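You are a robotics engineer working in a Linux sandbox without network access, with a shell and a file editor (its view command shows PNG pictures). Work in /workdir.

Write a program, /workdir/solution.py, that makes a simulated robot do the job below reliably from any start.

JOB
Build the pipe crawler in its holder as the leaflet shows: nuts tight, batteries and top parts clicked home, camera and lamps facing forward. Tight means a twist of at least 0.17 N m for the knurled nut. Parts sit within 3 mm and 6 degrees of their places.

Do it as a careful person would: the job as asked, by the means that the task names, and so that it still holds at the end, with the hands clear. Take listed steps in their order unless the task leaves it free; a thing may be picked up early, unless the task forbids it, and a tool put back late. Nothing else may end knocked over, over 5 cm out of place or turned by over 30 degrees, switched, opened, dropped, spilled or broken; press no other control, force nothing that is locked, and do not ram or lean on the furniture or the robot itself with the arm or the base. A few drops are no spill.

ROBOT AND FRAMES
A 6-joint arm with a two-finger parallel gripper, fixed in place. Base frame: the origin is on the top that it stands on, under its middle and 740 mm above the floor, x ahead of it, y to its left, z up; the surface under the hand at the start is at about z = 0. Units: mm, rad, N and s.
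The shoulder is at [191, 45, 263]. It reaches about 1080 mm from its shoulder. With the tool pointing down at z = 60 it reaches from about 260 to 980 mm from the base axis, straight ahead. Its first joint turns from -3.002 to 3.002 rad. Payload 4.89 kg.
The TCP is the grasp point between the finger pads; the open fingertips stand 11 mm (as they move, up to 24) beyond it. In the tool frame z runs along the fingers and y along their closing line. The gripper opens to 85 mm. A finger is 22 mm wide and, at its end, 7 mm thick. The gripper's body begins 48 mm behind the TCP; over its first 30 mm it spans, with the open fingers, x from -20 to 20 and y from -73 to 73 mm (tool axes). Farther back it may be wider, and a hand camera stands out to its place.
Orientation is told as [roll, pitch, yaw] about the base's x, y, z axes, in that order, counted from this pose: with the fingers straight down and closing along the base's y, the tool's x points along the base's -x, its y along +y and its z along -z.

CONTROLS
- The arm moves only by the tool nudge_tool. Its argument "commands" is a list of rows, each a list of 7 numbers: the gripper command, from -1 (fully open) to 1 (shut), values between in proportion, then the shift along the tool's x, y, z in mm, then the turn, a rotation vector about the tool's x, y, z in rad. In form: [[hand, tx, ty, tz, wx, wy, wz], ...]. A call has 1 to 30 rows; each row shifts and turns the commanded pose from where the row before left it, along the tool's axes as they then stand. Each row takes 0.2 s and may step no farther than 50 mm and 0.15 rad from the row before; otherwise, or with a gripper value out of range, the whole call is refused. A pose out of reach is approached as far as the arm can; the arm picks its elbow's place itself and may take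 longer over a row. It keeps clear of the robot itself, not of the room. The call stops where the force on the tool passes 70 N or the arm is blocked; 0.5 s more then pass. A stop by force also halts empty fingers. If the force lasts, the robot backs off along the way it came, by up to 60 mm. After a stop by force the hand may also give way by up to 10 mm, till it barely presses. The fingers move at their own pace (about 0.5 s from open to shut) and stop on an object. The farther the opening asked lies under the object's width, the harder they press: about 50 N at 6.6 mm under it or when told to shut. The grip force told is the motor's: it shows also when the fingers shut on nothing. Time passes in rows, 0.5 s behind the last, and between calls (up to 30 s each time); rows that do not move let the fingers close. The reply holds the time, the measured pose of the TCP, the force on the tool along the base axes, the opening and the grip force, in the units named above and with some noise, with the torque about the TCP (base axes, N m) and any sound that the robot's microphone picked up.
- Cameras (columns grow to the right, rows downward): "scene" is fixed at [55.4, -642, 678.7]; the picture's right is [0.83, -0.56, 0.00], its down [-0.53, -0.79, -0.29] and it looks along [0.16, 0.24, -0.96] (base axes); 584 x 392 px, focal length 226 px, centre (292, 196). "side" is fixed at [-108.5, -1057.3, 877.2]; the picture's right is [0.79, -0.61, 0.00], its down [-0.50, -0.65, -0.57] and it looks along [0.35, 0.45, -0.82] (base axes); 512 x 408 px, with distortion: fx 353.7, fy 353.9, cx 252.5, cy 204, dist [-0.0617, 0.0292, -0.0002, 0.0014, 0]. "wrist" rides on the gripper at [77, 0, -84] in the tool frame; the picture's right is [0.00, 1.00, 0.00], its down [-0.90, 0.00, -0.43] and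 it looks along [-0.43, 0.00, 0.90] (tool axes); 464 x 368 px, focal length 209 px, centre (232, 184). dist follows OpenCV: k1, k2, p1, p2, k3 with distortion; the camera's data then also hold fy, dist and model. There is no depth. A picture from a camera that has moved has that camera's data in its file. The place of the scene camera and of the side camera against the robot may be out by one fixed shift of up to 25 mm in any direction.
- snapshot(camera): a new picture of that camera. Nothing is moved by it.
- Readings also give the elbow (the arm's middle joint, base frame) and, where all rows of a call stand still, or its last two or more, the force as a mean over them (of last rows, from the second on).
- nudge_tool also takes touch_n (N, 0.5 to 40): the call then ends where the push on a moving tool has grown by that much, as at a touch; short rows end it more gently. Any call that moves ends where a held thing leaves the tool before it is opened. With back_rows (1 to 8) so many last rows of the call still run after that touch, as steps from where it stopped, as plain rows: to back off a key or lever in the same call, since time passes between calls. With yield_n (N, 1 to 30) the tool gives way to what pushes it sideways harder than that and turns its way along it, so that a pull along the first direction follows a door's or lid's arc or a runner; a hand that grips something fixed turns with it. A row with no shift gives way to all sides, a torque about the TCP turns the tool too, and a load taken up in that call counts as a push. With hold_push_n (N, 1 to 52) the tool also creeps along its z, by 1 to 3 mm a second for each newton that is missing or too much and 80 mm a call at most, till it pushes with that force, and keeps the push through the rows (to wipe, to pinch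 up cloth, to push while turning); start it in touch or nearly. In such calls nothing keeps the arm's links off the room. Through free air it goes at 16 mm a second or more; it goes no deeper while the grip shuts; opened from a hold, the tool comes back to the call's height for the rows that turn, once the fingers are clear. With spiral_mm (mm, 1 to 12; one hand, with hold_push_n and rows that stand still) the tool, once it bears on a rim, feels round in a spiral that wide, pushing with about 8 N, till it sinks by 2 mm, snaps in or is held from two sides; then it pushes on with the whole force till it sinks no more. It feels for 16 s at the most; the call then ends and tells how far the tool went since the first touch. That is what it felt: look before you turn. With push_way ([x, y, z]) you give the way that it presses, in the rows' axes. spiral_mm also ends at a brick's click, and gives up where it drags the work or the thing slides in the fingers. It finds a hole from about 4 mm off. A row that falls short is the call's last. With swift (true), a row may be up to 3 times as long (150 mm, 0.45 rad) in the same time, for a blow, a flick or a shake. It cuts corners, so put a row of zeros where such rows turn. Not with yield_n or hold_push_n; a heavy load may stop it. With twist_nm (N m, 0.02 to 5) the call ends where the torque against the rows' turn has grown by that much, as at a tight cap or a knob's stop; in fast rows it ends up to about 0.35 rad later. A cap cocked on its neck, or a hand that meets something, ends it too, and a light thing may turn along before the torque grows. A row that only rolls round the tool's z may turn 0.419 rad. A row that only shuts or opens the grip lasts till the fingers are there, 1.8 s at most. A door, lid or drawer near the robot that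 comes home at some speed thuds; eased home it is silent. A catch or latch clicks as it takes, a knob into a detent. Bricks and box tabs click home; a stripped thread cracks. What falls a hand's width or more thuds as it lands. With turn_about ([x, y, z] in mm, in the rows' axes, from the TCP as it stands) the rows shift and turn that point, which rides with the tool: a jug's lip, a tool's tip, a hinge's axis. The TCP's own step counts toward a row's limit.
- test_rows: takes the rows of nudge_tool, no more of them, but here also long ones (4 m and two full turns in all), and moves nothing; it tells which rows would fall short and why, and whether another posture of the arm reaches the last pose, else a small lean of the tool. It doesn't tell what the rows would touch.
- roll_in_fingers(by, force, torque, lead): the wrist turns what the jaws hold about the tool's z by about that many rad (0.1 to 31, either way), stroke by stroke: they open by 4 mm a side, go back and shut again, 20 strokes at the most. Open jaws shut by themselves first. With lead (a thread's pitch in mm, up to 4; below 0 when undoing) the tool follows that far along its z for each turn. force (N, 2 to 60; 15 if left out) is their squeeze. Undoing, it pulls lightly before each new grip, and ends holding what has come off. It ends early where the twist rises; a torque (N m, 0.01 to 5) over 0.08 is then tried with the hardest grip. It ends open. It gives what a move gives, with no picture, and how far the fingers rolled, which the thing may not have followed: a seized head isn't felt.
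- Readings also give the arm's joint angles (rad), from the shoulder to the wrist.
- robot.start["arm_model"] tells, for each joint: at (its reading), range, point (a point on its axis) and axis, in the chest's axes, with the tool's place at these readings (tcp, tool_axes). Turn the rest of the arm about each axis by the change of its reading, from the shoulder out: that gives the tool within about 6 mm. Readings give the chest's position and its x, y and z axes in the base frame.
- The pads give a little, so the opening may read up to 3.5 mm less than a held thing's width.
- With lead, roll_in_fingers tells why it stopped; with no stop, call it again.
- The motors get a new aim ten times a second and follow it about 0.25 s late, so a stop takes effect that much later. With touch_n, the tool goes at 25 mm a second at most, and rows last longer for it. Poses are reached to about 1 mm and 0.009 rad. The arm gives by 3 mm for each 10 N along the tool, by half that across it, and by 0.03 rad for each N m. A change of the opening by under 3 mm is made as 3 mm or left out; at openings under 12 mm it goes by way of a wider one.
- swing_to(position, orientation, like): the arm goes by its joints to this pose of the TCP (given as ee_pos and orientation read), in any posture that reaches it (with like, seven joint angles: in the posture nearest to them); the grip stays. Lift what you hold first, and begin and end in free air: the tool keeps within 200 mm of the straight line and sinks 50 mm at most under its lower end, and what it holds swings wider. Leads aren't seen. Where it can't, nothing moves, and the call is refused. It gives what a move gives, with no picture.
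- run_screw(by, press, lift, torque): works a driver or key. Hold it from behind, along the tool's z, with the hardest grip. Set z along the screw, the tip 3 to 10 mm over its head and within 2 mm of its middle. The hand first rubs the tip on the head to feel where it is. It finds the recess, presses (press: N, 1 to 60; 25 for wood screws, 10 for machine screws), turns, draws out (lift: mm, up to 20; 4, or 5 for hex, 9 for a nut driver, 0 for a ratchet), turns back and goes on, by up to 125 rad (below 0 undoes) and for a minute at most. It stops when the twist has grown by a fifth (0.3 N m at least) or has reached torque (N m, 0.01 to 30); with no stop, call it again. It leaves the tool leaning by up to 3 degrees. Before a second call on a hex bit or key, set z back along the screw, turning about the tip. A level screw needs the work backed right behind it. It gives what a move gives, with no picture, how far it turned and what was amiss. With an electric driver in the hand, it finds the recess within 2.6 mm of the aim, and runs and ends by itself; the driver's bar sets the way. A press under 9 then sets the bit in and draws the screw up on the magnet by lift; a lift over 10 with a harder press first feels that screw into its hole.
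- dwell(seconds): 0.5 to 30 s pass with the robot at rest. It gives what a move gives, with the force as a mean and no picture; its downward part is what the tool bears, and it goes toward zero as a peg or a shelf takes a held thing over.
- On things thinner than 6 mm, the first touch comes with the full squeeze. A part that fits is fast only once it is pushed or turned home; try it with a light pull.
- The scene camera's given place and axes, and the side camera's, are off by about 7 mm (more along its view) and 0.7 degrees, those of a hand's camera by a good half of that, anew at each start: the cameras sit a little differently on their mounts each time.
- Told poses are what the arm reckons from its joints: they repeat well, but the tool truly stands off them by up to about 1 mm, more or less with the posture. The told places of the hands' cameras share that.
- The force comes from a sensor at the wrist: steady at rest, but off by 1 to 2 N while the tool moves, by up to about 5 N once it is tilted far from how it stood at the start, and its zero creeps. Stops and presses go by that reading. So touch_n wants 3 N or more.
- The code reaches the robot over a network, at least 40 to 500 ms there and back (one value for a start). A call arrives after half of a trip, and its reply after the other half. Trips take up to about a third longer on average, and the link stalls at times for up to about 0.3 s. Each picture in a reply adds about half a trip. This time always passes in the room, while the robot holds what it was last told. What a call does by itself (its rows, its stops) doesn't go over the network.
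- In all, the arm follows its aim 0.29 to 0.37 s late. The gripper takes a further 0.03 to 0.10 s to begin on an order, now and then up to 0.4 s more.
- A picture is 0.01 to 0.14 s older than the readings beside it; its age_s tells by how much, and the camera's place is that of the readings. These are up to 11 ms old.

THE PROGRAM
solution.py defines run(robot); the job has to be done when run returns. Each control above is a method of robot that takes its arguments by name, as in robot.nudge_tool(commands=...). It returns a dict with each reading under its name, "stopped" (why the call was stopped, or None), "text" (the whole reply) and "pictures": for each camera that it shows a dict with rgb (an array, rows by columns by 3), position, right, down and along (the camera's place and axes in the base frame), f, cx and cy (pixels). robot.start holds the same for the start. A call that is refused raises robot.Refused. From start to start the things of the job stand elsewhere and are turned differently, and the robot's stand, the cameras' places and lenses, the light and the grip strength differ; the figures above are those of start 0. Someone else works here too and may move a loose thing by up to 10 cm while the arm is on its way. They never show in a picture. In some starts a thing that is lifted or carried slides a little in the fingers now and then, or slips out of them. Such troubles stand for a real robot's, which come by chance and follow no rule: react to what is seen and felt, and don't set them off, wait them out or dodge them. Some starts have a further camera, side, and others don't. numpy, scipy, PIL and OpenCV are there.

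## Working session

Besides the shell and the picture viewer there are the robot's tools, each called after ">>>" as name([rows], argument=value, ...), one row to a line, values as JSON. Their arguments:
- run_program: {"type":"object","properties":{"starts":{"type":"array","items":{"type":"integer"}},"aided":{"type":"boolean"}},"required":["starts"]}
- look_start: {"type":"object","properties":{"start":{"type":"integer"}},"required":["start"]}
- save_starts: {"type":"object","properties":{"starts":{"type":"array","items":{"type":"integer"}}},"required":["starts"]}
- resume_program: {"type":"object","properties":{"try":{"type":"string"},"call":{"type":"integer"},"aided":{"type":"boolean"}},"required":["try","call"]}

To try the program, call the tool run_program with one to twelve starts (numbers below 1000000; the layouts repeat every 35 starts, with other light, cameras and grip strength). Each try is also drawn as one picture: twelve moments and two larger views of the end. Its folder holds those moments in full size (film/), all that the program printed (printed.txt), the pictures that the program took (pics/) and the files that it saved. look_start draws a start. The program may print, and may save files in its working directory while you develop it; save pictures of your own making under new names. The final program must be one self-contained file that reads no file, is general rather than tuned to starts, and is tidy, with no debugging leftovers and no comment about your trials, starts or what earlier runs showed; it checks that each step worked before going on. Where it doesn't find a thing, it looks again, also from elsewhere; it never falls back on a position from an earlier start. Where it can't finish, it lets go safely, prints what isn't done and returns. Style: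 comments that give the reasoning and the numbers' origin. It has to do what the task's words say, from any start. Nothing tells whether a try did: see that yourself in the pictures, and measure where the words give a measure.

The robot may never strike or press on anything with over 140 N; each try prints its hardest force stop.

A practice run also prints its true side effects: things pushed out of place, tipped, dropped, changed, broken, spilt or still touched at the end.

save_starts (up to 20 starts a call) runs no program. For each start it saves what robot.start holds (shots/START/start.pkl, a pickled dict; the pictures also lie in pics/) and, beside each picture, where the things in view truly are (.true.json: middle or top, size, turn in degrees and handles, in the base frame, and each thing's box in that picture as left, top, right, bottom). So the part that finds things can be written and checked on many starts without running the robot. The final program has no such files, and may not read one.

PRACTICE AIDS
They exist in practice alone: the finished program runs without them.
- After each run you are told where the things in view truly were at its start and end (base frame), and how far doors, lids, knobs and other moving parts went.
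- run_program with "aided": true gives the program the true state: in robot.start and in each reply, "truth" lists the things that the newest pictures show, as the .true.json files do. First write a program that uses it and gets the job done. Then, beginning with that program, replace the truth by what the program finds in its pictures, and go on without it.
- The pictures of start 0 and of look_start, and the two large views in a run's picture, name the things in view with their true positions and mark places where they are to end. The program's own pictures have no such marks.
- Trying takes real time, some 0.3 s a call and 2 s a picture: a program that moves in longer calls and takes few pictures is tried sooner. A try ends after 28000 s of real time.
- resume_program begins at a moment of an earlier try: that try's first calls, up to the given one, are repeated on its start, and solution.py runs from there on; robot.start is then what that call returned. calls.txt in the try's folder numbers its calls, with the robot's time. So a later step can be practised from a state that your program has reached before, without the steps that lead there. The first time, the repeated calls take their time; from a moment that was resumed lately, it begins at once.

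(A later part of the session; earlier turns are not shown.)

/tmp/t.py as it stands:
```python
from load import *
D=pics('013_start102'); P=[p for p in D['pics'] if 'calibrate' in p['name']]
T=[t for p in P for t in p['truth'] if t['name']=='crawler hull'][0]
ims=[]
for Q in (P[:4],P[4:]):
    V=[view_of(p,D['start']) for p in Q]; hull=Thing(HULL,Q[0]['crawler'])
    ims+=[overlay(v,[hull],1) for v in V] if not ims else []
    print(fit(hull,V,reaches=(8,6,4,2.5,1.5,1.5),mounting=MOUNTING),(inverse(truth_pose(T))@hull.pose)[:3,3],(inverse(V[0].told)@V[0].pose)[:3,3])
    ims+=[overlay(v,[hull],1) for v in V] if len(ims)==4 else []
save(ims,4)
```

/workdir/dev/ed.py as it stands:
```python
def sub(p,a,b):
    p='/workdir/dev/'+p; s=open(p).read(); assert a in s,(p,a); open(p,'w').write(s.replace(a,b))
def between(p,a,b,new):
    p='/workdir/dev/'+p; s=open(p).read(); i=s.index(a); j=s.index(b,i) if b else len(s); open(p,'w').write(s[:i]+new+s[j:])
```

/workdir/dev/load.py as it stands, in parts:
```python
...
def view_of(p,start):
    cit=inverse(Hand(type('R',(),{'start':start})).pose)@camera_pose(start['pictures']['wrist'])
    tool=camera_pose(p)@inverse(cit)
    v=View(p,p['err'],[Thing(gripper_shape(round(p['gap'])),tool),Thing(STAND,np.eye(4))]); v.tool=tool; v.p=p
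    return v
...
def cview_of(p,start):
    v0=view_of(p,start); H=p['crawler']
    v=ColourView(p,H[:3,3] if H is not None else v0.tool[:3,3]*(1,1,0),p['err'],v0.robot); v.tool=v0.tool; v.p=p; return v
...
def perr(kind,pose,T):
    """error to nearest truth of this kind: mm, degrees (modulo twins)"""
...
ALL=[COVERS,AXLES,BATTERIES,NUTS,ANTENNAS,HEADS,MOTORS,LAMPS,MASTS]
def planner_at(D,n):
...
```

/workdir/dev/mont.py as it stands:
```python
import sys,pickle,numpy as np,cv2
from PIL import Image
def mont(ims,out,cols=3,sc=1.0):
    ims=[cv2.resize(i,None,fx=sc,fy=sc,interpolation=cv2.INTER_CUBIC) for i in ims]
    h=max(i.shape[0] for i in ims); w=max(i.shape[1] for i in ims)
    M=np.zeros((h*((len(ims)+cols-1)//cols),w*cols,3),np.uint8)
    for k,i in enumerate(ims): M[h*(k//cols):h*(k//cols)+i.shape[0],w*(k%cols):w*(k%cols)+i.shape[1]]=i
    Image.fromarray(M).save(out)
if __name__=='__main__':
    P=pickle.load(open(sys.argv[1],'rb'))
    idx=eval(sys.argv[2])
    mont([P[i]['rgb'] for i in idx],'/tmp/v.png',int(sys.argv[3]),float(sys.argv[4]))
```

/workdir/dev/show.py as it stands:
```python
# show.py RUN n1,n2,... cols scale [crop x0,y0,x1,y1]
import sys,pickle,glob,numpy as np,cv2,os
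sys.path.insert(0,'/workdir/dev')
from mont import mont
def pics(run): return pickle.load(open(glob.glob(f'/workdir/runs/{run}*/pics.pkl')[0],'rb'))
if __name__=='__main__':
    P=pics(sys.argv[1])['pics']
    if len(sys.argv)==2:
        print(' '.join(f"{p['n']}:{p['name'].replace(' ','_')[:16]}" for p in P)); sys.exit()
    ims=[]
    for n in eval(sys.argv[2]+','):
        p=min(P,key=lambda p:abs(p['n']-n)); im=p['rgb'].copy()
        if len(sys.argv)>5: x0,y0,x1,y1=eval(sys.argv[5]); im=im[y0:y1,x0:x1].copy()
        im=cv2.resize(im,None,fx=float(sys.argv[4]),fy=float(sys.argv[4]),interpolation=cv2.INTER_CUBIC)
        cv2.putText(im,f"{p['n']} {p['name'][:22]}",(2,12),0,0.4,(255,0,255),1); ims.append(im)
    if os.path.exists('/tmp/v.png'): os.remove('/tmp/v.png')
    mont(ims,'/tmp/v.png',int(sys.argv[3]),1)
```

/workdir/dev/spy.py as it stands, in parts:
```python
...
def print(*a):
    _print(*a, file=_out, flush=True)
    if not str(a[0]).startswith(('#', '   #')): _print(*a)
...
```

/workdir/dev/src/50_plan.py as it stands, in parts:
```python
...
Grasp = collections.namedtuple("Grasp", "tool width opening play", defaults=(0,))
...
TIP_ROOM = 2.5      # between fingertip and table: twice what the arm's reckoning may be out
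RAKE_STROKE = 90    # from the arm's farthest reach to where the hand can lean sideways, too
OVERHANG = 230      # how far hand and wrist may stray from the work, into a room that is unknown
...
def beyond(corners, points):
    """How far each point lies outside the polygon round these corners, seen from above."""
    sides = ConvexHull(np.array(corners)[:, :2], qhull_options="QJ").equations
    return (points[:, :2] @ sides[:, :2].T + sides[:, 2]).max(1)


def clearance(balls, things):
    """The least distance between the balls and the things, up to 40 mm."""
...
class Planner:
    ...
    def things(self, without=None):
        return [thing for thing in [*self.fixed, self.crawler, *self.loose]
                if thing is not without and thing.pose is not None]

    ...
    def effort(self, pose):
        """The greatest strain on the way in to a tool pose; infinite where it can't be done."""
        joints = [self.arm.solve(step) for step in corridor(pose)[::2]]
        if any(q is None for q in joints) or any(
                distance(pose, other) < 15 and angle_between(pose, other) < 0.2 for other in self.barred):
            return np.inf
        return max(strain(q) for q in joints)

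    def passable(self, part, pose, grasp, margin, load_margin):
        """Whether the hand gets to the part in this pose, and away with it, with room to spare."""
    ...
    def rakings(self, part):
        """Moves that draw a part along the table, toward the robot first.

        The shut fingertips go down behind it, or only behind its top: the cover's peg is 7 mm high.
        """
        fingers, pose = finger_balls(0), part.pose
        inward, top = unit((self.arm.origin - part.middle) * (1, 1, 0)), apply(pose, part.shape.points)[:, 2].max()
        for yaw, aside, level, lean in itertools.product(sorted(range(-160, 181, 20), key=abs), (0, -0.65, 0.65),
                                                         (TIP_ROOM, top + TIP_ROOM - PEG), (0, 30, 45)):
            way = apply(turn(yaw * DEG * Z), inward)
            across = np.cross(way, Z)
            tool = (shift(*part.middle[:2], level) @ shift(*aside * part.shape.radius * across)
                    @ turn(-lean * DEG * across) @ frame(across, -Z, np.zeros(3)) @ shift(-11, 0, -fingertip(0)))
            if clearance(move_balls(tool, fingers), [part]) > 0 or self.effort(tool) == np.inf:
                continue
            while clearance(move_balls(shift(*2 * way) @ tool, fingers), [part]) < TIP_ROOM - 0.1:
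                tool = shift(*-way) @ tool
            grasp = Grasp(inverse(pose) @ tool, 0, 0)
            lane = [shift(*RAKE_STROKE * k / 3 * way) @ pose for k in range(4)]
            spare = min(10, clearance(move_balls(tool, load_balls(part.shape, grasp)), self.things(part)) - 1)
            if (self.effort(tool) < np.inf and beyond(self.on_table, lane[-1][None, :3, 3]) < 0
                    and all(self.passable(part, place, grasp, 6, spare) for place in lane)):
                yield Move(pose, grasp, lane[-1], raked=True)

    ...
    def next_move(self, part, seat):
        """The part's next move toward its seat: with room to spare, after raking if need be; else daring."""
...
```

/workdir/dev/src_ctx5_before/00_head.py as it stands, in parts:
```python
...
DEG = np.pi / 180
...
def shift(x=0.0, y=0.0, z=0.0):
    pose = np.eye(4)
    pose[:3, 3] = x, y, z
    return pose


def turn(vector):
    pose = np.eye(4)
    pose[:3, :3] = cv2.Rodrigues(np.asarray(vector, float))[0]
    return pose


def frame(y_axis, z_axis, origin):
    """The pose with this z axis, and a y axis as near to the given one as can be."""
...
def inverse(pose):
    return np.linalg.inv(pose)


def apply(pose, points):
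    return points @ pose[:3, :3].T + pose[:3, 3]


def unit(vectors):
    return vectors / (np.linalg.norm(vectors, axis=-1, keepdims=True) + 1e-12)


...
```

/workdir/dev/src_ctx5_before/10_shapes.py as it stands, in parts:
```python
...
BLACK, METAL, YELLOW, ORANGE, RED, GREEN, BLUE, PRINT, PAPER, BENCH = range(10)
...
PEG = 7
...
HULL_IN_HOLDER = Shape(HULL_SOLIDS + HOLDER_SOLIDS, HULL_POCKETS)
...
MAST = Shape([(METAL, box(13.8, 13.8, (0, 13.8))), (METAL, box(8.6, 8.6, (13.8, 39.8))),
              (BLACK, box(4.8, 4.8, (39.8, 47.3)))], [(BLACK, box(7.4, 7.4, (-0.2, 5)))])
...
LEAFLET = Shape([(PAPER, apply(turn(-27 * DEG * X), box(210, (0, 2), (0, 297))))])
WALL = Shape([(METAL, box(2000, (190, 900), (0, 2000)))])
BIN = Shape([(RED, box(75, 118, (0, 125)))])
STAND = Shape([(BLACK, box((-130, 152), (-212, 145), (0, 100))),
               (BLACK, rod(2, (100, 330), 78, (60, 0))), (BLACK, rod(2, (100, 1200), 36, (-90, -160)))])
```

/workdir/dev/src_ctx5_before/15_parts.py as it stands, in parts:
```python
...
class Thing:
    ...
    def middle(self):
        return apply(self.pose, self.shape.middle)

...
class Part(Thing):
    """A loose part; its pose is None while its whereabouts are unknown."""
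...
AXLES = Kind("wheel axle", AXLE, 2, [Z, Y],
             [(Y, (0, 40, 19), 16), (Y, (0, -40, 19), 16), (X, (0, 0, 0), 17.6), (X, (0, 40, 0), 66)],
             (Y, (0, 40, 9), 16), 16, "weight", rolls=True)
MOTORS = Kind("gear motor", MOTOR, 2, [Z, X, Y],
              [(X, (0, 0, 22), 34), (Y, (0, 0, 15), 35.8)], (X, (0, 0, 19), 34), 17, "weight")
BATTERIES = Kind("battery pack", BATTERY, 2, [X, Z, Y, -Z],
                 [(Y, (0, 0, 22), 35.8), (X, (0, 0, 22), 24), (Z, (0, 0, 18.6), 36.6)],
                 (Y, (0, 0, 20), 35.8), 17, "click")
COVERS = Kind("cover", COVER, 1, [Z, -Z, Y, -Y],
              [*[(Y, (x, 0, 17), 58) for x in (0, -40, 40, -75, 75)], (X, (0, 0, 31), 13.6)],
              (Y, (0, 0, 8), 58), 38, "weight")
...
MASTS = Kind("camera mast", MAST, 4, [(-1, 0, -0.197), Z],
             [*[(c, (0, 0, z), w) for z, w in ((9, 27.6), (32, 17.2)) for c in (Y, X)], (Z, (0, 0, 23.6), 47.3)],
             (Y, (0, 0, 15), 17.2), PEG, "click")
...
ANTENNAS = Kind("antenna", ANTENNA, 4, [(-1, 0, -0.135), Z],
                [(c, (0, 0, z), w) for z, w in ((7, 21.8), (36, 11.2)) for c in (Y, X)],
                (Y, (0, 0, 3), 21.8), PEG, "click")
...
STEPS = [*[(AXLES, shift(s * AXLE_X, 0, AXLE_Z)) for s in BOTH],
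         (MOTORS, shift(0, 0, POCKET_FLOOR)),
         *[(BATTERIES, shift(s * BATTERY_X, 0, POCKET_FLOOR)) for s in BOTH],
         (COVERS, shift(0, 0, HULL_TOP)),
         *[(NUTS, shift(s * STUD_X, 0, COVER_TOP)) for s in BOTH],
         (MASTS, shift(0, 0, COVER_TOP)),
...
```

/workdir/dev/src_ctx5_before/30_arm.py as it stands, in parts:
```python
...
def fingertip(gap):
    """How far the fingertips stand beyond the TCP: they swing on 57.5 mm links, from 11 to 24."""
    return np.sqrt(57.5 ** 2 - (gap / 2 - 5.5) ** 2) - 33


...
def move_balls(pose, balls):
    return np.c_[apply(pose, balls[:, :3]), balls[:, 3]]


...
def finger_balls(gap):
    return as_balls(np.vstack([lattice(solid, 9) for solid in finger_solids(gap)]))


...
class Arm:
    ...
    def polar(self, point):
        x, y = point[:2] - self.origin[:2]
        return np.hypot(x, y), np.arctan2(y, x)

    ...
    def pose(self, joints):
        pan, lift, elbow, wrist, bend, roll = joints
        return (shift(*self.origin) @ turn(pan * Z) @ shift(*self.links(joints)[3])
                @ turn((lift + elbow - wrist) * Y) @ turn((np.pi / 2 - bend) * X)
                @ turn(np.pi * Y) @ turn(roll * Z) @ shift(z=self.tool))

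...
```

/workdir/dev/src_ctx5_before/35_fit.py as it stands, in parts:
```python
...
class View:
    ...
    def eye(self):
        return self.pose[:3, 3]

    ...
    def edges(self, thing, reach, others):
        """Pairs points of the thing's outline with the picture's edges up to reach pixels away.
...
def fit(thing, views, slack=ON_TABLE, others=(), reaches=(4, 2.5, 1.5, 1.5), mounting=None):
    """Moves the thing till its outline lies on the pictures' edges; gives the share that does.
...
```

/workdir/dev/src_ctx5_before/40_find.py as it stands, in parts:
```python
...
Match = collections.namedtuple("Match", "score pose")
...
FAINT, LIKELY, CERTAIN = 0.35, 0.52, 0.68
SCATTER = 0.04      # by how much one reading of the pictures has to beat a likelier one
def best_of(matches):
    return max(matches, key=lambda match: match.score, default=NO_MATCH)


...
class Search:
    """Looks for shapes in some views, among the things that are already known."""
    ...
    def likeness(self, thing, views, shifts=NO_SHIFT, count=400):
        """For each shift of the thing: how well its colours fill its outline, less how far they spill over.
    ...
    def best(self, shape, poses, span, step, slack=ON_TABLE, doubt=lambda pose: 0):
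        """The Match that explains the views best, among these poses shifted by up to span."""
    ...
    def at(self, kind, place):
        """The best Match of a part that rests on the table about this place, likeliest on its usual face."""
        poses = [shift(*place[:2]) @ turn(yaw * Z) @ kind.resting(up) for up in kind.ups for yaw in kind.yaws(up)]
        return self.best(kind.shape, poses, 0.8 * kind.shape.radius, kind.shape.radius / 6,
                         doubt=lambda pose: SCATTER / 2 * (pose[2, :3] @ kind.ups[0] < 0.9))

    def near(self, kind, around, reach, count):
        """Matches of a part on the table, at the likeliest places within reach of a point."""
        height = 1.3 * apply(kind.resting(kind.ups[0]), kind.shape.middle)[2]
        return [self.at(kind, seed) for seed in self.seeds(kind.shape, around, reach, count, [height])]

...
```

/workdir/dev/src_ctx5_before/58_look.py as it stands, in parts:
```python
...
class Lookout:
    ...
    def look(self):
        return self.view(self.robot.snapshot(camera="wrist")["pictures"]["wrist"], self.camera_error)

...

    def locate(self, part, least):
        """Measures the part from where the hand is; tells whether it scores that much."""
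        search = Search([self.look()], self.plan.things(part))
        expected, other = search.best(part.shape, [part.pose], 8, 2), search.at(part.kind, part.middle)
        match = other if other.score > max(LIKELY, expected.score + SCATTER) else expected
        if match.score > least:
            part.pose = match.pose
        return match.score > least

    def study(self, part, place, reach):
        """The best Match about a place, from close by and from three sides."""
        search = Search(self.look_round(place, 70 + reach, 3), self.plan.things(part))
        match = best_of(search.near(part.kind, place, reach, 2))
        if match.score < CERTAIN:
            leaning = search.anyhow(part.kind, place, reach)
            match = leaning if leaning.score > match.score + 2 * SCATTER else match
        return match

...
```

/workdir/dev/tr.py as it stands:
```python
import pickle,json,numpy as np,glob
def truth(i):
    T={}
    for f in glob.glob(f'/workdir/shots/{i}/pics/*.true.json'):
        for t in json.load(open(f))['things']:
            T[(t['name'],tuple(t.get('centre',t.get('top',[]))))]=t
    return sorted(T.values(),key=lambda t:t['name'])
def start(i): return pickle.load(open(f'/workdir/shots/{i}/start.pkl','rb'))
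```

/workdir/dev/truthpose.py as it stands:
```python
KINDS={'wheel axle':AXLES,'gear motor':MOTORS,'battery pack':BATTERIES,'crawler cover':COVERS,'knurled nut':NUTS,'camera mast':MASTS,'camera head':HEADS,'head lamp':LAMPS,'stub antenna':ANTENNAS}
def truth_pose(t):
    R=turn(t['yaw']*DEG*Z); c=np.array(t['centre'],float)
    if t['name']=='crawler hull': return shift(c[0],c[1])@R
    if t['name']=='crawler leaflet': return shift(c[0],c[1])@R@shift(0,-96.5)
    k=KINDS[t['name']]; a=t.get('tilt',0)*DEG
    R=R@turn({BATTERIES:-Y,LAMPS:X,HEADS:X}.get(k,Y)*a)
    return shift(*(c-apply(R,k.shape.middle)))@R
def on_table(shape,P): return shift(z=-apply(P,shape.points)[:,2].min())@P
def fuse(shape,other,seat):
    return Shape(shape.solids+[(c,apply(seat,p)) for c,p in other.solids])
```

View /tmp/v.png

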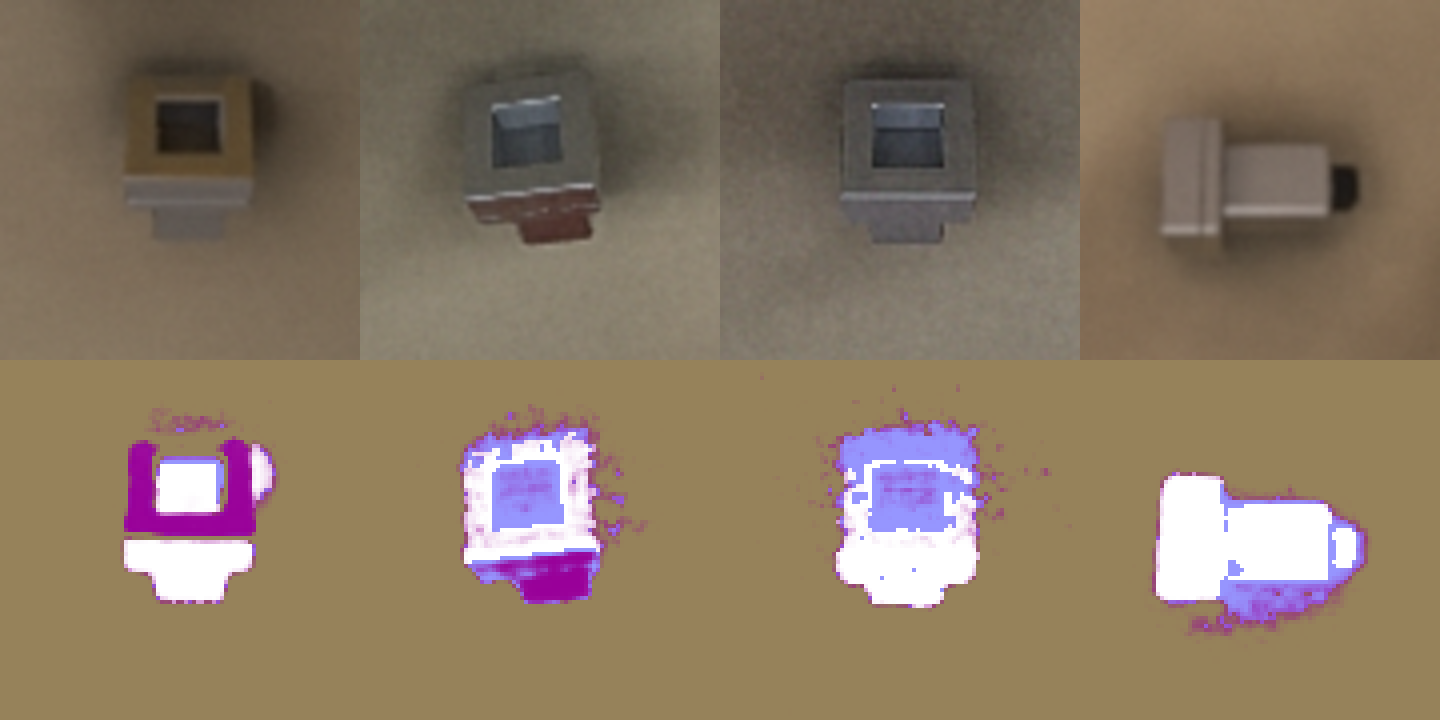

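```bash
cd /workdir/dev; cat > tmast.py <<'EOF'
from load import *
import glob
for run in sorted(glob.glob('../runs/01[45]_start*')):
    run=run.split('/')[-1]
    try: D=pics(run)
    except Exception: continue
    for p in D['pics']:
        if p['name'].split('/')[-1]!='locate camera mast': continue
        v=cview_of(p,D['start']); P,_=planner_at(D,p['n']) if all(b is not None for a,b in p['loose']) else (None,None)
        if P is None: continue
        part=next(x for x in P.loose if x.kind is MASTS); S=Search([v],P.things(part)); out=[]
        for span in (0,8):
            m=S.best(MAST,[part.pose],span,2)
            if m.pose is None: out.append('none'); continue
            T=Thing(MAST,m.pose); l=S.likeness(T,[v],count=1600)[0]; out.append(f'score {m.score:.2f} like {l:.2f} share {3*m.score-2*l:.2f} err {perr(MASTS,m.pose,p["truth"])[0]:.1f}')
        print(run,p['n'],f'up {part.pose[2,2]:.1f} prior {perr(MASTS,part.pose,p["truth"])[0]:.1f} |',' | '.join(out),flush=True)
EOF
./py < tmast.py; for s in ../runs/01[345]_start*; do grep -o "mast 0\.[0-9]*" $s/log.txt | tr '\n' ' '; done
```

```text
014_start108 222 up -0.2 prior 1.5 | score 0.69 like 0.60 share 0.86 err 2.4 | score 0.69 like 0.60 share 0.86 err 2.4
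014_start108 232 up 1.0 prior 0.9 | score 0.69 like 0.62 share 0.84 err 0.6 | score 0.69 like 0.62 share 0.84 err 0.6
014_start109 222 up -0.2 prior 1.3 | score 0.58 like 0.47 share 0.81 err 0.8 | score 0.58 like 0.47 share 0.81 err 0.8
014_start109 239 up -0.2 prior 0.9 | score 0.59 like 0.51 share 0.76 err 0.4 | score 0.59 like 0.51 share 0.76 err 0.4
014_start109 249 up -0.2 prior 1.4 | score 0.69 like 0.62 share 0.85 err 0.8 | score 0.69 like 0.62 share 0.85 err 0.8
014_start109 259 up 1.0 prior 0.4 | score 0.70 like 0.64 share 0.84 err 0.3 | score 0.70 like 0.64 share 0.84 err 0.3
014_start110 230 up -0.2 prior 1.1 | score 0.54 like 0.43 share 0.75 err 1.7 | score 0.54 like 0.43 share 0.75 err 1.7
014_start110 240 up -0.2 prior 1.5 | score 0.72 like 0.67 share 0.82 err 1.8 | score 0.72 like 0.67 share 0.82 err 1.8
014_start110 250 up 1.0 prior 0.7 | score 0.68 like 0.63 share 0.80 err 0.9 | score 0.68 like 0.63 share 0.80 err 0.9
014_start111 278 up -0.2 prior 1.8 | score 0.60 like 0.51 share 0.78 err 1.3 | score 0.60 like 0.51 share 0.78 err 1.3
014_start111 288 up -0.2 prior 0.6 | score 0.67 like 0.63 share 0.74 err 1.2 | score 0.67 like 0.63 share 0.74 err 1.2
014_start111 299 up 1.0 prior 2.7 | score 0.61 like 0.60 share 0.65 err 1.5 | score 0.61 like 0.60 share 0.65 err 1.5
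014_start112 242 up -0.2 prior 0.7 | score 0.53 like 0.44 share 0.71 err 0.3 | score 0.53 like 0.44 share 0.71 err 0.3
014_start112 259 up -0.2 prior 1.1 | score 0.58 like 0.56 share 0.63 err 1.2 | score 0.58 like 0.56 share 0.63 err 1.2
014_start112 269 up -0.2 prior 0.6 | score 0.63 like 0.53 share 0.82 err 0.7 | score 0.63 like 0.53 share 0.82 err 0.7
014_start112 279 up 1.0 prior 0.6 | score 0.73 like 0.68 share 0.84 err 0.8 | score 0.73 like 0.68 share 0.84 err 0.8
014_start113 224 up -0.2 prior 2.3 | score 0.64 like 0.56 share 0.81 err 1.6 | score 0.64 like 0.56 share 0.81 err 1.6
014_start113 234 up -0.2 prior 2.5 | score 0.59 like 0.47 share 0.83 err 4.8 | score 0.59 like 0.47 share 0.83 err 4.8
014_start113 244 up 1.0 prior 1.0 | score 0.65 like 0.61 share 0.74 err 2.1 | score 0.65 like 0.61 share 0.73 err 2.1
014_start114 222 up -0.2 prior 0.9 | score 0.50 like 0.43 share 0.65 err 0.6 | score 0.50 like 0.43 share 0.65 err 0.6
014_start114 234 up -0.2 prior 0.8 | score 0.51 like 0.43 share 0.65 err 0.3 | score 0.51 like 0.44 share 0.65 err 0.3
014_start114 246 up -0.2 prior 3.6 | score 0.59 like 0.60 share 0.57 err 1.7 | score 0.59 like 0.59 share 0.57 err 1.7
014_start114 256 up 1.0 prior 1.2 | score 0.66 like 0.62 share 0.74 err 0.6 | score 0.66 like 0.62 share 0.74 err 0.6
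015_start141 34 up -0.2 prior 1.5 | score 0.56 like 0.52 share 0.64 err 1.4 | score 0.56 like 0.52 share 0.64 err 1.4
015_start147 49 up -0.2 prior 0.9 | score 0.52 like 0.43 share 0.71 err 1.4 | score 0.52 like 0.43 share 0.71 err 1.4
015_start149 49 up -0.2 prior 0.9 | score 0.44 like 0.35 share 0.62 err 0.9 | score 0.44 like 0.35 share 0.62 err 0.9
015_start149 61 up -0.2 prior 0.8 | score 0.44 like 0.34 share 0.64 err 0.9 | score 0.44 like 0.34 share 0.64 err 0.9
015_start152 64 up -0.2 prior 1.3 | score 0.53 like 0.51 share 0.56 err 0.8 | score 0.53 like 0.51 share 0.56 err 0.8
015_start164 53 up -0.2 prior 0.7 | score 0.55 like 0.46 share 0.73 err 1.1 | score 0.55 like 0.46 share 0.73 err 1.1
015_start173 53 up -0.2 prior 0.8 | score 0.32 like 0.20 share 0.57 err 2.1 | score 0.34 like 0.35 share 0.32 err 6.1
015_start173 66 up -0.2 prior 1.2 | score 0.36 like 0.25 share 0.59 err 1.8 | score 0.36 like 0.37 share 0.35 err 5.7
mast 0.52 mast 0.64 mast 0.65 mast 0.00 mast 0.65 mast 0.53 mast 0.00 mast 0.63 mast 0.00 mast 0.59 mast 0.56 mast 0.00 mast 0.57 mast 0.61 mast 0.64 mast 0.00 mast 0.58 mast 0.00 mast 0.58 mast 0.58 mast 0.59 mast 0.61 mast 0.00 mast 0.61 mast 0.00 mast 0.57 mast 0.61 grep: ../runs/013_start101/log.txt: No such file or directory
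grep: ../runs/013_start102/log.txt: No such file or directory
grep: ../runs/013_start103/log.txt: No such file or directory
grep: ../runs/013_start104/log.txt: No such file or directory
grep: ../runs/013_start105/log.txt: No such file or directory
grep: ../runs/013_start106/log.txt: No such file or directory
```

```bash
cd /workdir/dev; ./py <<'EOF'
from load import *
D=pics('015_start147'); print([(p['n'],p['name']) for p in D['pics']])
D=pics('013_start101'); print([(p['n'],p['name']) for p in D['pics']])
EOF
cat tparts.py; cat show.py | head -20
```

```text
[(3, 'find_hull'), (5, 'find_surroundings'), (7, 'find_surroundings'), (9, 'find_surroundings'), (11, 'calibrate'), (14, 'calibrate'), (16, 'calibrate'), (18, 'calibrate'), (20, ''), (22, ''), (24, ''), (26, ''), (28, ''), (30, ''), (32, ''), (34, ''), (36, ''), (39, ''), (41, ''), (43, ''), (45, ''), (47, ''), (49, 'locate camera mast'), (59, '')]
[(3, 'find_hull'), (5, 'find_surroundings'), (7, 'find_surroundings'), (9, 'find_surroundings'), (11, 'find_surroundings'), (13, 'calibrate'), (15, 'calibrate'), (17, 'calibrate'), (19, 'calibrate'), (21, ''), (23, ''), (25, ''), (27, ''), (29, ''), (31, ''), (33, ''), (35, ''), (37, ''), (39, ''), (41, ''), (43, ''), (45, ''), (47, '')]
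from load import *
for run in sys.argv[1:]:
    D=pics(run); P=[p for p in D['pics'] if p['name']=='survey']; nxt=D['pics'][len(P)]; H=nxt['crawler']
    for p in P: p['err']=nxt['err']; p['crawler']=H
    t0=time.time(); V=[cview_of(p,D['start']) for p in P]; T=[t for p in P for t in p['truth']]+D['start']['truth']
    hull=Thing(HULL_IN_HOLDER,H); S=Search(V[:2],[hull],False)
    L=[S.best(LEAFLET,[H@turn(k*np.pi*Z)@shift(0,200)@turn(y*DEG*Z) for y in range(-12,13,6)],380,20) for k in (0,1)]
    lt=[t for t in T if t['name']=='crawler leaflet']
    print(run,'leaflet',[round(m.score,2) for m in L],(inverse(truth_pose(lt[0]))@L[0].pose)[:2,3] if lt else '',f'{time.time()-t0:.1f}s')
    known=[hull,Thing(LEAFLET,L[0].pose)]; S=Search(V,known,False)
    B=[S.best(BIN,[shift(*s[:2])@turn(y*DEG*Z) for y in range(0,180,10)],90,15) for s in S.seeds(BIN,H[:3,3],900,2,[80])]
    print(' bin',[(round(m.score,2),(inverse(H)@m.pose)[:2,3].round()) for m in B if m.pose is not None],[(apply(inverse(H),np.array(t['centre'])).round(),t['size']) for p in D['pics'] for t in p['truth'] if t['name']=='parts bin'][:1])
    S=Search(V,known); print([len(k.attitudes) for k in ALL])
    for kind in ALL:
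        t0=time.time(); M=S.near(kind,H[:3,3],650,5,kind.ups[0])
        print(' ',kind.name.ljust(13),f'{time.time()-t0:.1f}s',*['| %.2f %.0f %.0f'%(m.score,*perr(kind,m.pose,T)[:2]) for m in M if m.pose is not None])
# show.py RUN n1,n2,... cols scale [crop x0,y0,x1,y1]
import sys,pickle,glob,numpy as np,cv2,os
sys.path.insert(0,'/workdir/dev')
from mont import mont
def pics(run): return pickle.load(open(glob.glob(f'/workdir/runs/{run}*/pics.pkl')[0],'rb'))
if __name__=='__main__':
    P=pics(sys.argv[1])['pics']
    if len(sys.argv)==2:
        print(' '.join(f"{p['n']}:{p['name'].replace(' ','_')[:16]}" for p in P)); sys.exit()
    ims=[]
    for n in eval(sys.argv[2]+','):
        p=min(P,key=lambda p:abs(p['n']-n)); im=p['rgb'].copy()
        if len(sys.argv)>5: x0,y0,x1,y1=eval(sys.argv[5]); im=im[y0:y1,x0:x1].copy()
        im=cv2.resize(im,None,fx=float(sys.argv[4]),fy=float(sys.argv[4]),interpolation=cv2.INTER_CUBIC)
        cv2.putText(im,f"{p['n']} {p['name'][:22]}",(2,12),0,0.4,(255,0,255),1); ims.append(im)
    if os.path.exists('/tmp/v.png'): os.remove('/tmp/v.png')
    mont(ims,'/tmp/v.png',int(sys.argv[3]),1)
```

```bash
cd /workdir/dev; cat > tmast2.py <<'EOF'
from load import *
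import glob
runs=sorted(glob.glob('../runs/01[345]_start*/pics.pkl'))[int(sys.argv[1])::2]
for run in runs:
    run=run.split('/')[-2]; D=pics(run); PP=[p for p in D['pics'] if p['name']==''][:8]; T=[t for p in D['pics'][:20] for t in p['truth']]
    H=PP[0]['crawler']; V=[cview_of(p,D['start']) for p in PP]
    known=[Thing(STAND,np.eye(4)),Thing(HULL_IN_HOLDER,H)]+[Thing(sh,q) for sh,q in zip((LEAFLET,WALL,BIN),PP[0]['fixed'][1:])]
    seen={}
    for t in T:
        if t['name'] in KINDS and t['name']!='camera mast': seen[tuple(np.round(t['centre']))]=t
    known+=[Part(KINDS[t['name']],on_table(KINDS[t['name']].shape,truth_pose(t))) for t in seen.values()]
    out=[]
    base=[v.colours[METAL].copy() for v in V]
    for w in (0,0.5):
        for v,b in zip(V,base): v.colours[METAL]=np.maximum(b,w*(1-v.colours[BENCH]))
        S=Search(V,known); M=[m for m in S.near(MASTS,H[:3,3],650,4) if m.pose is not None]; tr=[];fa=[]
        for m in M:
            e=perr(MASTS,m.pose,T); (tr if e[0]<25 else fa).append((m.score,e[0],e[1]))
        out.append('true %.2f %.0f %.0f'%max(tr,default=(0,0,0))+' false %.2f'%max(fa,default=(0,))[0])
    print(run,' | '.join(out),flush=True)
EOF
(./py 0 < tmast2.py > /tmp/a.txt &  ./py 1 < tmast2.py > /tmp/b.txt; wait); sort /tmp/a.txt /tmp/b.txt
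```

```text
013_start101 true 0.63 1 0 false 0.31 | true 0.63 1 0 false 0.31
013_start103 true 0.48 2 1 false 0.27 | true 0.48 2 1 false 0.36
013_start105 true 0.60 2 1 false 0.38 | true 0.59 2 1 false 0.38
014_start107 true 0.52 0 1 false 0.41 | true 0.52 0 1 false 0.41
014_start109 true 0.65 1 0 false 0.37 | true 0.65 1 0 false 0.37
014_start111 true 0.54 1 2 false 0.25 | true 0.54 1 2 false 0.27
014_start113 true 0.59 2 0 false 0.44 | true 0.58 2 0 false 0.44
015_start141 true 0.57 1 0 false 0.32 | true 0.57 1 0 false 0.32
015_start147 true 0.64 1 0 false 0.25 | true 0.64 1 0 false 0.29
015_start150 true 0.58 0 0 false 0.39 | true 0.58 0 0 false 0.39
015_start162 true 0.59 1 0 false 0.37 | true 0.59 1 0 false 0.37
015_start172 true 0.55 1 0 false 0.25 | true 0.55 1 0 false 0.27
015_start174 true 0.61 1 0 false 0.33 | true 0.61 1 0 false 0.33Traceback (most recent call last):
  File "<stdin>", line 6, in <module>
IndexError: list index out of range
```

```bash
cd /workdir; grep -h name_parts runs/01[45]_start*/log.txt | cut -c1-260; cd dev; sed -i 's/^    H=PP\[0\]/    if not PP: print(run,"no sweep"); continue\n    H=PP[0]/' tmast2.py; ./py 1 < tmast2.py
```

```text
#44 t=93 name_parts 8 axle 0.65 axle 0.62 motor 0.72 pack 0.76 pack 0.58 cover 0.83 nut 0.70 nut 0.66 mast 0.52 head 0.70 antenna 0.69 lamp 0.68 lamp 0.66 cpu 27
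#32 t=56 name_parts 7 axle 0.75 axle 0.74 motor 0.80 pack 0.79 pack 0.68 cover 0.87 nut 0.81 nut 0.79 mast 0.64 head 0.81 antenna 0.81 lamp 0.81 lamp 0.78 cpu 28
#32 t=65 name_parts 7 axle 0.66 axle 0.00 (None) motor 0.76 pack 0.74 pack 0.71 cover 0.85 nut 0.81 nut 0.81 mast 0.65 head 0.74 antenna 0.74 lamp 0.75 lamp 0.73 cpu 25
#47 t=124 name_parts 7 axle 0.00 axle 0.73 motor 0.00 pack 0.00 pack 0.00 cover 0.00 nut 0.00 nut 0.00 mast 0.00 head 0.00 antenna 0.00 lamp 0.00 lamp 0.00 
#34 t=60 name_parts 8 axle 0.76 axle 0.72 motor 0.71 pack 0.81 pack 0.75 cover 0.84 nut 0.80 nut 0.74 mast 0.65 head 0.80 antenna 0.76 lamp 0.69 lamp 0.67 cpu 30
#29 t=57 name_parts 6 axle 0.63 axle 0.00 (None) motor 0.60 pack 0.77 pack 0.64 cover 0.78 nut 0.69 nut 0.66 mast 0.53 head 0.71 (err [-3.5  0.1 -0. ] 1deg tilt 90/90 z 16 !!) antenna 0.70 lamp 0.68 lamp 0.64 cpu 25
#41 t=105 name_parts 6 axle 0.00 axle 0.66 motor 0.00 pack 0.00 pack 0.00 cover 0.00 nut 0.00 nut 0.00 mast 0.00 head 0.00 (err [-3.5  0.1 -0. ] 1deg tilt 90/90 z 16 !!) antenna 0.00 lamp 0.00 lamp 0.00 
#32 t=58 name_parts 7 axle 0.77 axle 0.00 (None) motor 0.67 pack 0.81 pack 0.76 cover 0.84 nut 0.79 nut 0.77 mast 0.63 head 0.75 antenna 0.79 lamp 0.78 lamp 0.76 cpu 25
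#47 t=112 name_parts 7 axle 0.00 axle 0.75 motor 0.00 pack 0.00 pack 0.00 cover 0.00 nut 0.00 nut 0.00 mast 0.00 head 0.00 antenna 0.00 lamp 0.00 lamp 0.00 
#36 t=65 name_parts 8 axle 0.73 axle 0.70 motor 0.65 pack 0.78 pack 0.77 cover 0.83 nut 0.77 nut 0.72 mast 0.59 head 0.76 antenna 0.75 lamp 0.72 lamp 0.68 cpu 30
#32 t=58 name_parts 7 axle 0.70 axle 0.68 motor 0.64 pack 0.79 pack 0.00 (None) cover 0.81 nut 0.76 nut 0.69 mast 0.56 head 0.73 antenna 0.78 lamp 0.74 lamp 0.67 cpu 25
#47 t=114 name_parts 7 axle 0.00 axle 0.00 motor 0.00 pack 0.00 pack 0.62 cover 0.00 nut 0.00 nut 0.00 mast 0.00 head 0.00 antenna 0.00 lamp 0.00 lamp 0.00 
#32 t=62 name_parts 7 axle 0.64 axle 0.68 motor 0.57 pack 0.76 pack 0.62 cover 0.80 nut 0.72 nut 0.71 mast 0.57 head 0.71 antenna 0.68 lamp 0.61 lamp 0.60 cpu 31
#34 t=56 name_parts 8 axle 0.78 axle 0.74 motor 0.75 pack 0.84 pack 0.77 cover 0.85 nut 0.82 nut 0.78 mast 0.61 head 0.83 antenna 0.81 lamp 0.76 lamp 0.70 cpu 27
#32 t=57 name_parts 7 axle 0.78 axle 0.00 (None) motor 0.70 pack 0.82 pack 0.79 cover 0.85 nut 0.80 nut 0.76 mast 0.64 head 0.78 antenna 0.82 lamp 0.79 lamp 0.77 cpu 29
#47 t=117 name_parts 7 axle 0.00 axle 0.76 motor 0.00 pack 0.00 pack 0.00 cover 0.00 nut 0.00 nut 0.00 mast 0.00 head 0.00 antenna 0.00 lamp 0.00 lamp 0.00 
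#32 t=54 name_parts 7 axle 0.73 axle 0.70 motor 0.68 pack 0.80 pack 0.00 (None) cover 0.87 nut 0.80 nut 0.74 mast 0.58 head 0.78 antenna 0.81 lamp 0.77 lamp 0.72 cpu 28
#47 t=111 name_parts 7 axle 0.00 axle 0.00 motor 0.00 pack 0.00 pack 0.57 cover 0.00 nut 0.00 nut 0.00 mast 0.00 head 0.00 antenna 0.00 lamp 0.00 lamp 0.00 
#34 t=62 name_parts 8 axle 0.72 axle 0.67 motor 0.71 pack 0.73 pack 0.70 cover 0.80 nut 0.74 nut 0.74 mast 0.58 head 0.76 antenna 0.72 lamp 0.74 lamp 0.70 cpu 28
#34 t=63 name_parts 8 axle 0.71 axle 0.64 motor 0.65 pack 0.74 pack 0.62 cover 0.80 nut 0.71 nut 0.67 mast 0.58 head 0.70 antenna 0.70 lamp 0.66 lamp 0.59 cpu 33
#34 t=59 name_parts 8 axle 0.75 axle 0.73 motor 0.77 pack 0.81 pack 0.81 cover 0.78 nut 0.79 nut 0.78 mast 0.59 head 0.77 antenna 0.78 lamp 0.75 lamp 0.74 cpu 24
#35 t=71 name_parts 7 axle 0.71 axle 0.68 motor 0.58 pack 0.79 pack 0.00 (None) cover 0.80 nut 0.73 nut 0.68 mast 0.61 head 0.72 antenna 0.69 lamp 0.69 lamp 0.66 cpu 32
#51 t=137 name_parts 7 axle 0.00 axle 0.00 motor 0.00 pack 0.00 pack 0.61 cover 0.00 nut 0.00 nut 0.00 mast 0.00 head 0.00 antenna 0.00 lamp 0.00 lamp 0.00 
#32 t=63 name_parts 7 axle 0.70 axle 0.69 motor 0.68 pack 0.77 pack 0.65 cover 0.81 nut 0.78 nut 0.75 mast 0.61 head 0.78 antenna 0.71 lamp 0.70 lamp 0.63 cpu 26
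#33 t=67 name_parts 8 axle 0.71 axle 0.70 motor 0.67 pack 0.79 pack 0.76 cover 0.84 nut 0.74 nut 0.74 mast 0.00 (None) head 0.71 antenna 0.76 lamp 0.72 lamp 0.66 cpu 28
#51 t=144 name_parts 8 axle 0.00 axle 0.00 motor 0.00 pack 0.00 pack 0.00 cover 0.00 nut 0.00 nut 0.00 mast 0.57 head 0.00 antenna 0.00 lamp 0.00 lamp 0.00 
#32 t=55 name_parts 7 axle 0.72 axle 0.70 motor 0.72 pack 0.73 pack 0.73 cover 0.82 nut 0.77 nut 0.73 mast 0.61 head 0.73 antenna 0.72 lamp 0.73 lamp 0.69 cpu 27
013_start102 no sweep
013_start104 true 0.62 1 1 false 0.30 | true 0.62 1 1 false 0.31
013_start106 true 0.64 0 1 false 0.39 | true 0.64 0 1 false 0.39
014_start108 true 0.64 2 0 false 0.45 | true 0.64 2 0 false 0.45
014_start110 true 0.64 1 1 false 0.37 | true 0.64 1 1 false 0.28
014_start112 true 0.63 1 0 false 0.26 | true 0.63 1 0 false 0.33
014_start114 true 0.56 1 0 false 0.25 | true 0.56 1 0 false 0.32
015_start145 true 0.61 2 1 false 0.38 | true 0.61 2 1 false 0.38
015_start149 true 0.58 1 0 false 0.26 | true 0.58 1 0 false 0.00
015_start152 true 0.59 1 1 false 0.34 | true 0.58 1 1 false 0.34
015_start164 true 0.61 1 1 false 0.35 | true 0.61 1 1 false 0.35
015_start173 true 0.47 1 1 false 0.38 | true 0.47 1 1 false 0.38
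```

```bash
cd /workdir/dev; sed -e "s/if P is None: continue/if P is None: continue\n        v.colours[METAL]=np.maximum(v.colours[METAL],float(sys.argv[1])*(1-v.colours[BENCH]))/" tmast.py > /tmp/t.py; (./py 0.5 < /tmp/t.py > /tmp/a.txt & ./py 0.7 < /tmp/t.py > /tmp/b.txt; wait); paste <(cut -d'|' -f1,3 /tmp/a.txt) <(cut -d'|' -f3 /tmp/b.txt)
```

```text
014_start108 222 up -0.2 prior 1.5 | score 0.69 like 0.60 share 0.86 err 2.4	 score 0.69 like 0.60 share 0.86 err 2.4
014_start108 232 up 1.0 prior 0.9 | score 0.69 like 0.62 share 0.84 err 0.6	 score 0.69 like 0.62 share 0.84 err 0.6
014_start109 222 up -0.2 prior 1.3 | score 0.58 like 0.47 share 0.81 err 0.8	 score 0.58 like 0.47 share 0.81 err 0.8
014_start109 239 up -0.2 prior 0.9 | score 0.59 like 0.51 share 0.76 err 0.4	 score 0.59 like 0.51 share 0.76 err 0.4
014_start109 249 up -0.2 prior 1.4 | score 0.70 like 0.62 share 0.85 err 0.8	 score 0.70 like 0.62 share 0.85 err 0.8
014_start109 259 up 1.0 prior 0.4 | score 0.70 like 0.64 share 0.84 err 0.3	 score 0.70 like 0.64 share 0.84 err 0.3
014_start110 230 up -0.2 prior 1.1 | score 0.53 like 0.43 share 0.75 err 1.7	 score 0.53 like 0.42 share 0.75 err 1.7
014_start110 240 up -0.2 prior 1.5 | score 0.72 like 0.67 share 0.82 err 1.8	 score 0.72 like 0.67 share 0.82 err 1.8
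014_start110 250 up 1.0 prior 0.7 | score 0.68 like 0.63 share 0.80 err 0.9	 score 0.68 like 0.63 share 0.80 err 0.9
014_start111 278 up -0.2 prior 1.8 | score 0.49 like 0.49 share 0.47 err 4.7	 score 0.49 like 0.50 share 0.47 err 4.7
014_start111 288 up -0.2 prior 0.6 | score 0.67 like 0.64 share 0.74 err 1.2	 score 0.67 like 0.64 share 0.74 err 1.2
014_start111 299 up 1.0 prior 2.7 | score 0.62 like 0.60 share 0.65 err 1.5	 score 0.62 like 0.60 share 0.65 err 1.5
014_start112 242 up -0.2 prior 0.7 | score 0.53 like 0.44 share 0.71 err 0.3	 score 0.53 like 0.44 share 0.71 err 0.3
014_start112 259 up -0.2 prior 1.1 | score 0.58 like 0.56 share 0.63 err 1.2	 score 0.58 like 0.56 share 0.63 err 1.2
014_start112 269 up -0.2 prior 0.6 | score 0.63 like 0.54 share 0.82 err 0.7	 score 0.63 like 0.54 share 0.82 err 0.7
014_start112 279 up 1.0 prior 0.6 | score 0.73 like 0.68 share 0.84 err 0.8	 score 0.73 like 0.68 share 0.84 err 0.8
014_start113 224 up -0.2 prior 2.3 | score 0.64 like 0.55 share 0.81 err 1.6	 score 0.62 like 0.52 share 0.81 err 1.6
014_start113 234 up -0.2 prior 2.5 | score 0.60 like 0.48 share 0.83 err 4.8	 score 0.60 like 0.48 share 0.83 err 4.8
014_start113 244 up 1.0 prior 1.0 | score 0.65 like 0.61 share 0.73 err 2.1	 score 0.66 like 0.63 share 0.71 err 2.2
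014_start114 222 up -0.2 prior 0.9 | score 0.53 like 0.47 share 0.65 err 0.6	 score 0.54 like 0.49 share 0.65 err 0.6
014_start114 234 up -0.2 prior 0.8 | score 0.53 like 0.46 share 0.65 err 0.3	 score 0.54 like 0.48 share 0.65 err 0.3
014_start114 246 up -0.2 prior 3.6 | score 0.59 like 0.60 share 0.57 err 1.7	 score 0.58 like 0.60 share 0.55 err 1.9
014_start114 256 up 1.0 prior 1.2 | score 0.66 like 0.62 share 0.74 err 0.6	 score 0.66 like 0.62 share 0.74 err 0.6
015_start141 34 up -0.2 prior 1.5 | score 0.56 like 0.52 share 0.64 err 1.4	 score 0.56 like 0.52 share 0.64 err 1.4
015_start147 49 up -0.2 prior 0.9 | score 0.52 like 0.43 share 0.71 err 1.4	 score 0.52 like 0.43 share 0.71 err 1.4
015_start149 49 up -0.2 prior 0.9 | score 0.48 like 0.41 share 0.62 err 0.9	 score 0.50 like 0.44 share 0.62 err 0.9
015_start149 61 up -0.2 prior 0.8 | score 0.49 like 0.41 share 0.64 err 0.9	 score 0.51 like 0.44 share 0.64 err 0.9
015_start152 64 up -0.2 prior 1.3 | score 0.53 like 0.51 share 0.56 err 0.8	 score 0.53 like 0.51 share 0.56 err 0.8
015_start164 53 up -0.2 prior 0.7 | score 0.55 like 0.46 share 0.73 err 1.1	 score 0.55 like 0.46 share 0.73 err 1.1
015_start173 53 up -0.2 prior 0.8 | score 0.36 like 0.38 share 0.32 err 6.1	 score 0.37 like 0.39 share 0.32 err 6.1
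015_start173 66 up -0.2 prior 1.2 | score 0.40 like 0.42 share 0.35 err 5.7	 score 0.49 like 0.44 share 0.59 err 1.7
```

```bash
cd /workdir/dev; ./py <<'EOF'
from load import *
D=pics('015_start147'); P,p=planner_at(D,59); part=next(x for x in P.loose if x.kind is ANTENNAS); self=P
fingers, pose = finger_balls(0), part.pose
inward, top = unit((self.arm.origin - part.middle) * (1, 1, 0)), apply(pose, part.shape.points)[:, 2].max()
print(top, pose[:3,2]@inward)
for yaw, aside, level, lean in itertools.product((0,20,-20), (0, -0.65, 0.65),(TIP_ROOM, top + TIP_ROOM - PEG), (30, 45)):
    way = apply(turn(yaw * DEG * Z), inward)
    across = np.cross(way, Z)
    tool = (shift(*part.middle[:2], level) @ shift(*aside * part.shape.radius * across)
            @ turn(-lean * DEG * across) @ frame(across, -Z, np.zeros(3)) @ shift(-11, 0, -fingertip(0)))
    c=clearance(move_balls(tool, fingers), [part])
    if c>0: continue
    while clearance(move_balls(shift(*2 * way) @ tool, fingers), [part]) < TIP_ROOM - 0.1:
        tool = shift(*-way) @ tool
    grasp = Grasp(inverse(pose) @ tool, 0, 0)
    lane = [shift(*RAKE_STROKE * k / 3 * way) @ pose for k in range(4)]
    print(yaw,aside,round(level),lean,round(P.arm.polar(tool[:3,3])[0]),round(P.effort(tool),1),beyond(self.on_table, lane[-1][None, :3, 3]).round(),[self.passable(part, place, grasp, 6, 10) for place in lane] if P.effort(tool)<99 else '')
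D=pics('015_start164'); P,p=planner_at(D,51); part=next(x for x in P.loose if x.kind is COVERS)
P.loose=[x for x in P.loose if x.kind not in (AXLES,MOTORS,BATTERIES)]
t0=time.time(); m=P.next_move(part,STEPS[5][1]); print(m and m.raked,time.time()-t0)
EOF
```

```text
23.27117255403084 -0.13960497985492057
0 0 2 30 1038 inf [6.] 
0 0 2 45 1053 1.1 [6.] [False, False, False, False]
0 -0.65 2 30 1045 inf [6.] 
0 -0.65 2 45 1062 inf [6.] 
0 -0.65 19 30 1037 inf [6.] 
0 -0.65 19 45 1033 0.0 [6.] [True, True, True, True]
0 0.65 2 30 1037 inf [6.] 
0 0.65 2 45 1034 0.0 [6.] [False, False, False, False]
20 0 2 30 1038 inf [37.] 
20 0 2 45 1050 1.3 [37.] [False, False, False, False]
20 -0.65 2 30 1045 inf [37.] 
20 -0.65 2 45 1060 inf [37.] 
20 -0.65 19 30 1035 inf [37.] 
20 -0.65 19 45 1033 0.2 [37.] [True, True, False, False]
20 0.65 2 30 1037 inf [37.] 
20 0.65 2 45 1033 0.2 [37.] [False, False, False, False]
-20 0 2 30 1045 inf [-23.] 
-20 0 2 45 1048 inf [-23.] 
-20 -0.65 2 30 1045 inf [-23.] 
-20 -0.65 2 45 1060 inf [-23.] 
-20 -0.65 19 30 1033 inf [-23.] 
-20 -0.65 19 45 1033 0.3 [-23.] [True, True, True, True]
-20 0.65 2 30 1039 inf [-23.] 
-20 0.65 2 45 1036 0.8 [-23.] [False, False, False, False]
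True 0.3471810817718506
```

```bash
cd /workdir/dev; ./py <<'EOF'
from ed import *
p='src/50_plan.py'
sub(p,"RAKE_STROKE = 90    # from the arm's farthest reach to where the hand can lean sideways, too","RAKE_STROKE = 130   # from the arm's farthest reach to where the hand can point straight down")
sub(p,"lane = [shift(*RAKE_STROKE * k / 3 * way) @ pose for k in range(4)]","lane = [shift(*stroke * way) @ pose for stroke in np.linspace(0, RAKE_STROKE, 5)]")
sub(p,"beyond(self.on_table, lane[-1][None, :3, 3]) < 0","beyond([self.arm.origin, *self.on_table], lane[-1][None, :3, 3]) < 20")
p='src/58_look.py'
between(p,"    def locate(self, part, least):","    def study(",'''    def locate(self, part, least):
        """Measures the part from where the hand is; tells whether it scores that much."""
        search = Search([self.look()], self.plan.things(part))
        expected, other = search.best(part.shape, [part.pose], 8, 2), search.at(part.kind, part.middle)
        match = other if other.score > max(LIKELY, expected.score + SCATTER) else expected
        if match.score < LIKELY:
            # Bright metal takes on the colours round it, but keeps its edges.
            outline = Thing(part.shape, part.pose)
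            match = best_of([match, Match(fit(outline, search.views, others=search.others), outline.pose)])
        if match.score > least:
            part.pose = match.pose
        return match.score > least

''')
EOF
./py <<'EOF'
from load import *
D=pics('015_start147'); P,p=planner_at(D,59); part=next(x for x in P.loose if x.kind is ANTENNAS)
t0=time.time(); m=P.next_move(part,STEPS[10][1]); print(m and m.raked,time.time()-t0)
D=pics('015_start164'); P,p=planner_at(D,51); part=next(x for x in P.loose if x.kind is COVERS)
P.loose=[x for x in P.loose if x.kind not in (AXLES,MOTORS,BATTERIES)]
t0=time.time(); m=P.next_move(part,STEPS[5][1]); print(m and m.raked,time.time()-t0)
# edge-only check on all locate pictures: true place vs. displaced guesses
import glob
rng=np.random.default_rng(0); K={k.name:k for k in ALL}; res=[]
for run in sorted(glob.glob('../runs/014_start*/pics.pkl'))[:5]:
    D=pics(run.split('/')[-2])
    for p in D['pics']:
        nm=p['name'].split('/')[-1]
        if not nm.startswith('locate '): continue
        kind=K[nm[7:]]; v=view_of(p,D['start']); ts=[t for t in p['truth'] if KINDS.get(t['name']) is kind]
        cands=[b for a,b in p['loose'] if a==kind.name and b is not None]
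        pose=min(cands,key=lambda b:np.linalg.norm(b[:2,3]-(v.tool[:2,3]+85*v.tool[:2,2])))
        for k in range(6):
            d=rng.normal(size=2); d*=rng.uniform(6,30)/np.linalg.norm(d); m=apply(pose,kind.shape.middle)
            T=Thing(kind.shape,shift(*d)@shift(*m)@turn(rng.uniform(-1,1)*Z)@shift(*-m)@pose); q=fit(T,[v]); e=perr(kind,T.pose,p['truth']); res.append((q,e[0],e[1],kind.name))
print(len(res),[ (round(q,2),round(e),round(a),k) for q,e,a,k in sorted(res,reverse=True)[:25]])
EOF
```

```text
None 24.510764598846436
True 0.19801902770996094
822 [(np.float64(0.64), 7, 2, 'head lamp'), (np.float64(0.6), 4, 0, 'camera mast'), (np.float64(0.59), 10, 2, 'head lamp'), (np.float64(0.51), 18, 7, 'head lamp'), (np.float64(0.48), 5, 0, 'knurled nut'), (np.float64(0.47), 5, 2, 'camera mast'), (np.float64(0.46), 4, 8, 'camera head'), (np.float64(0.45), 5, 0, 'knurled nut'), (np.float64(0.45), 5, 1, 'battery pack'), (np.float64(0.45), 7, 1, 'battery pack'), (np.float64(0.44), 8, 5, 'head lamp'), (np.float64(0.43), 4, 0, 'knurled nut'), (np.float64(0.43), 9, 1, 'battery pack'), (np.float64(0.42), 4, 25, 'head lamp'), (np.float64(0.41), 12, 3, 'gear motor'), (np.float64(0.41), 5, 44, 'knurled nut'), (np.float64(0.41), 6, 14, 'antenna'), (np.float64(0.41), 7, 27, 'antenna'), (np.float64(0.4), 4, 17, 'head lamp'), (np.float64(0.4), 4, 19, 'head lamp'), (np.float64(0.39), 4, 2, 'head lamp'), (np.float64(0.39), 26, 5, 'head lamp'), (np.float64(0.39), 23, 0, 'head lamp'), (np.float64(0.39), 26, 5, 'camera mast'), (np.float64(0.38), 21, 0, 'head lamp')]
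```

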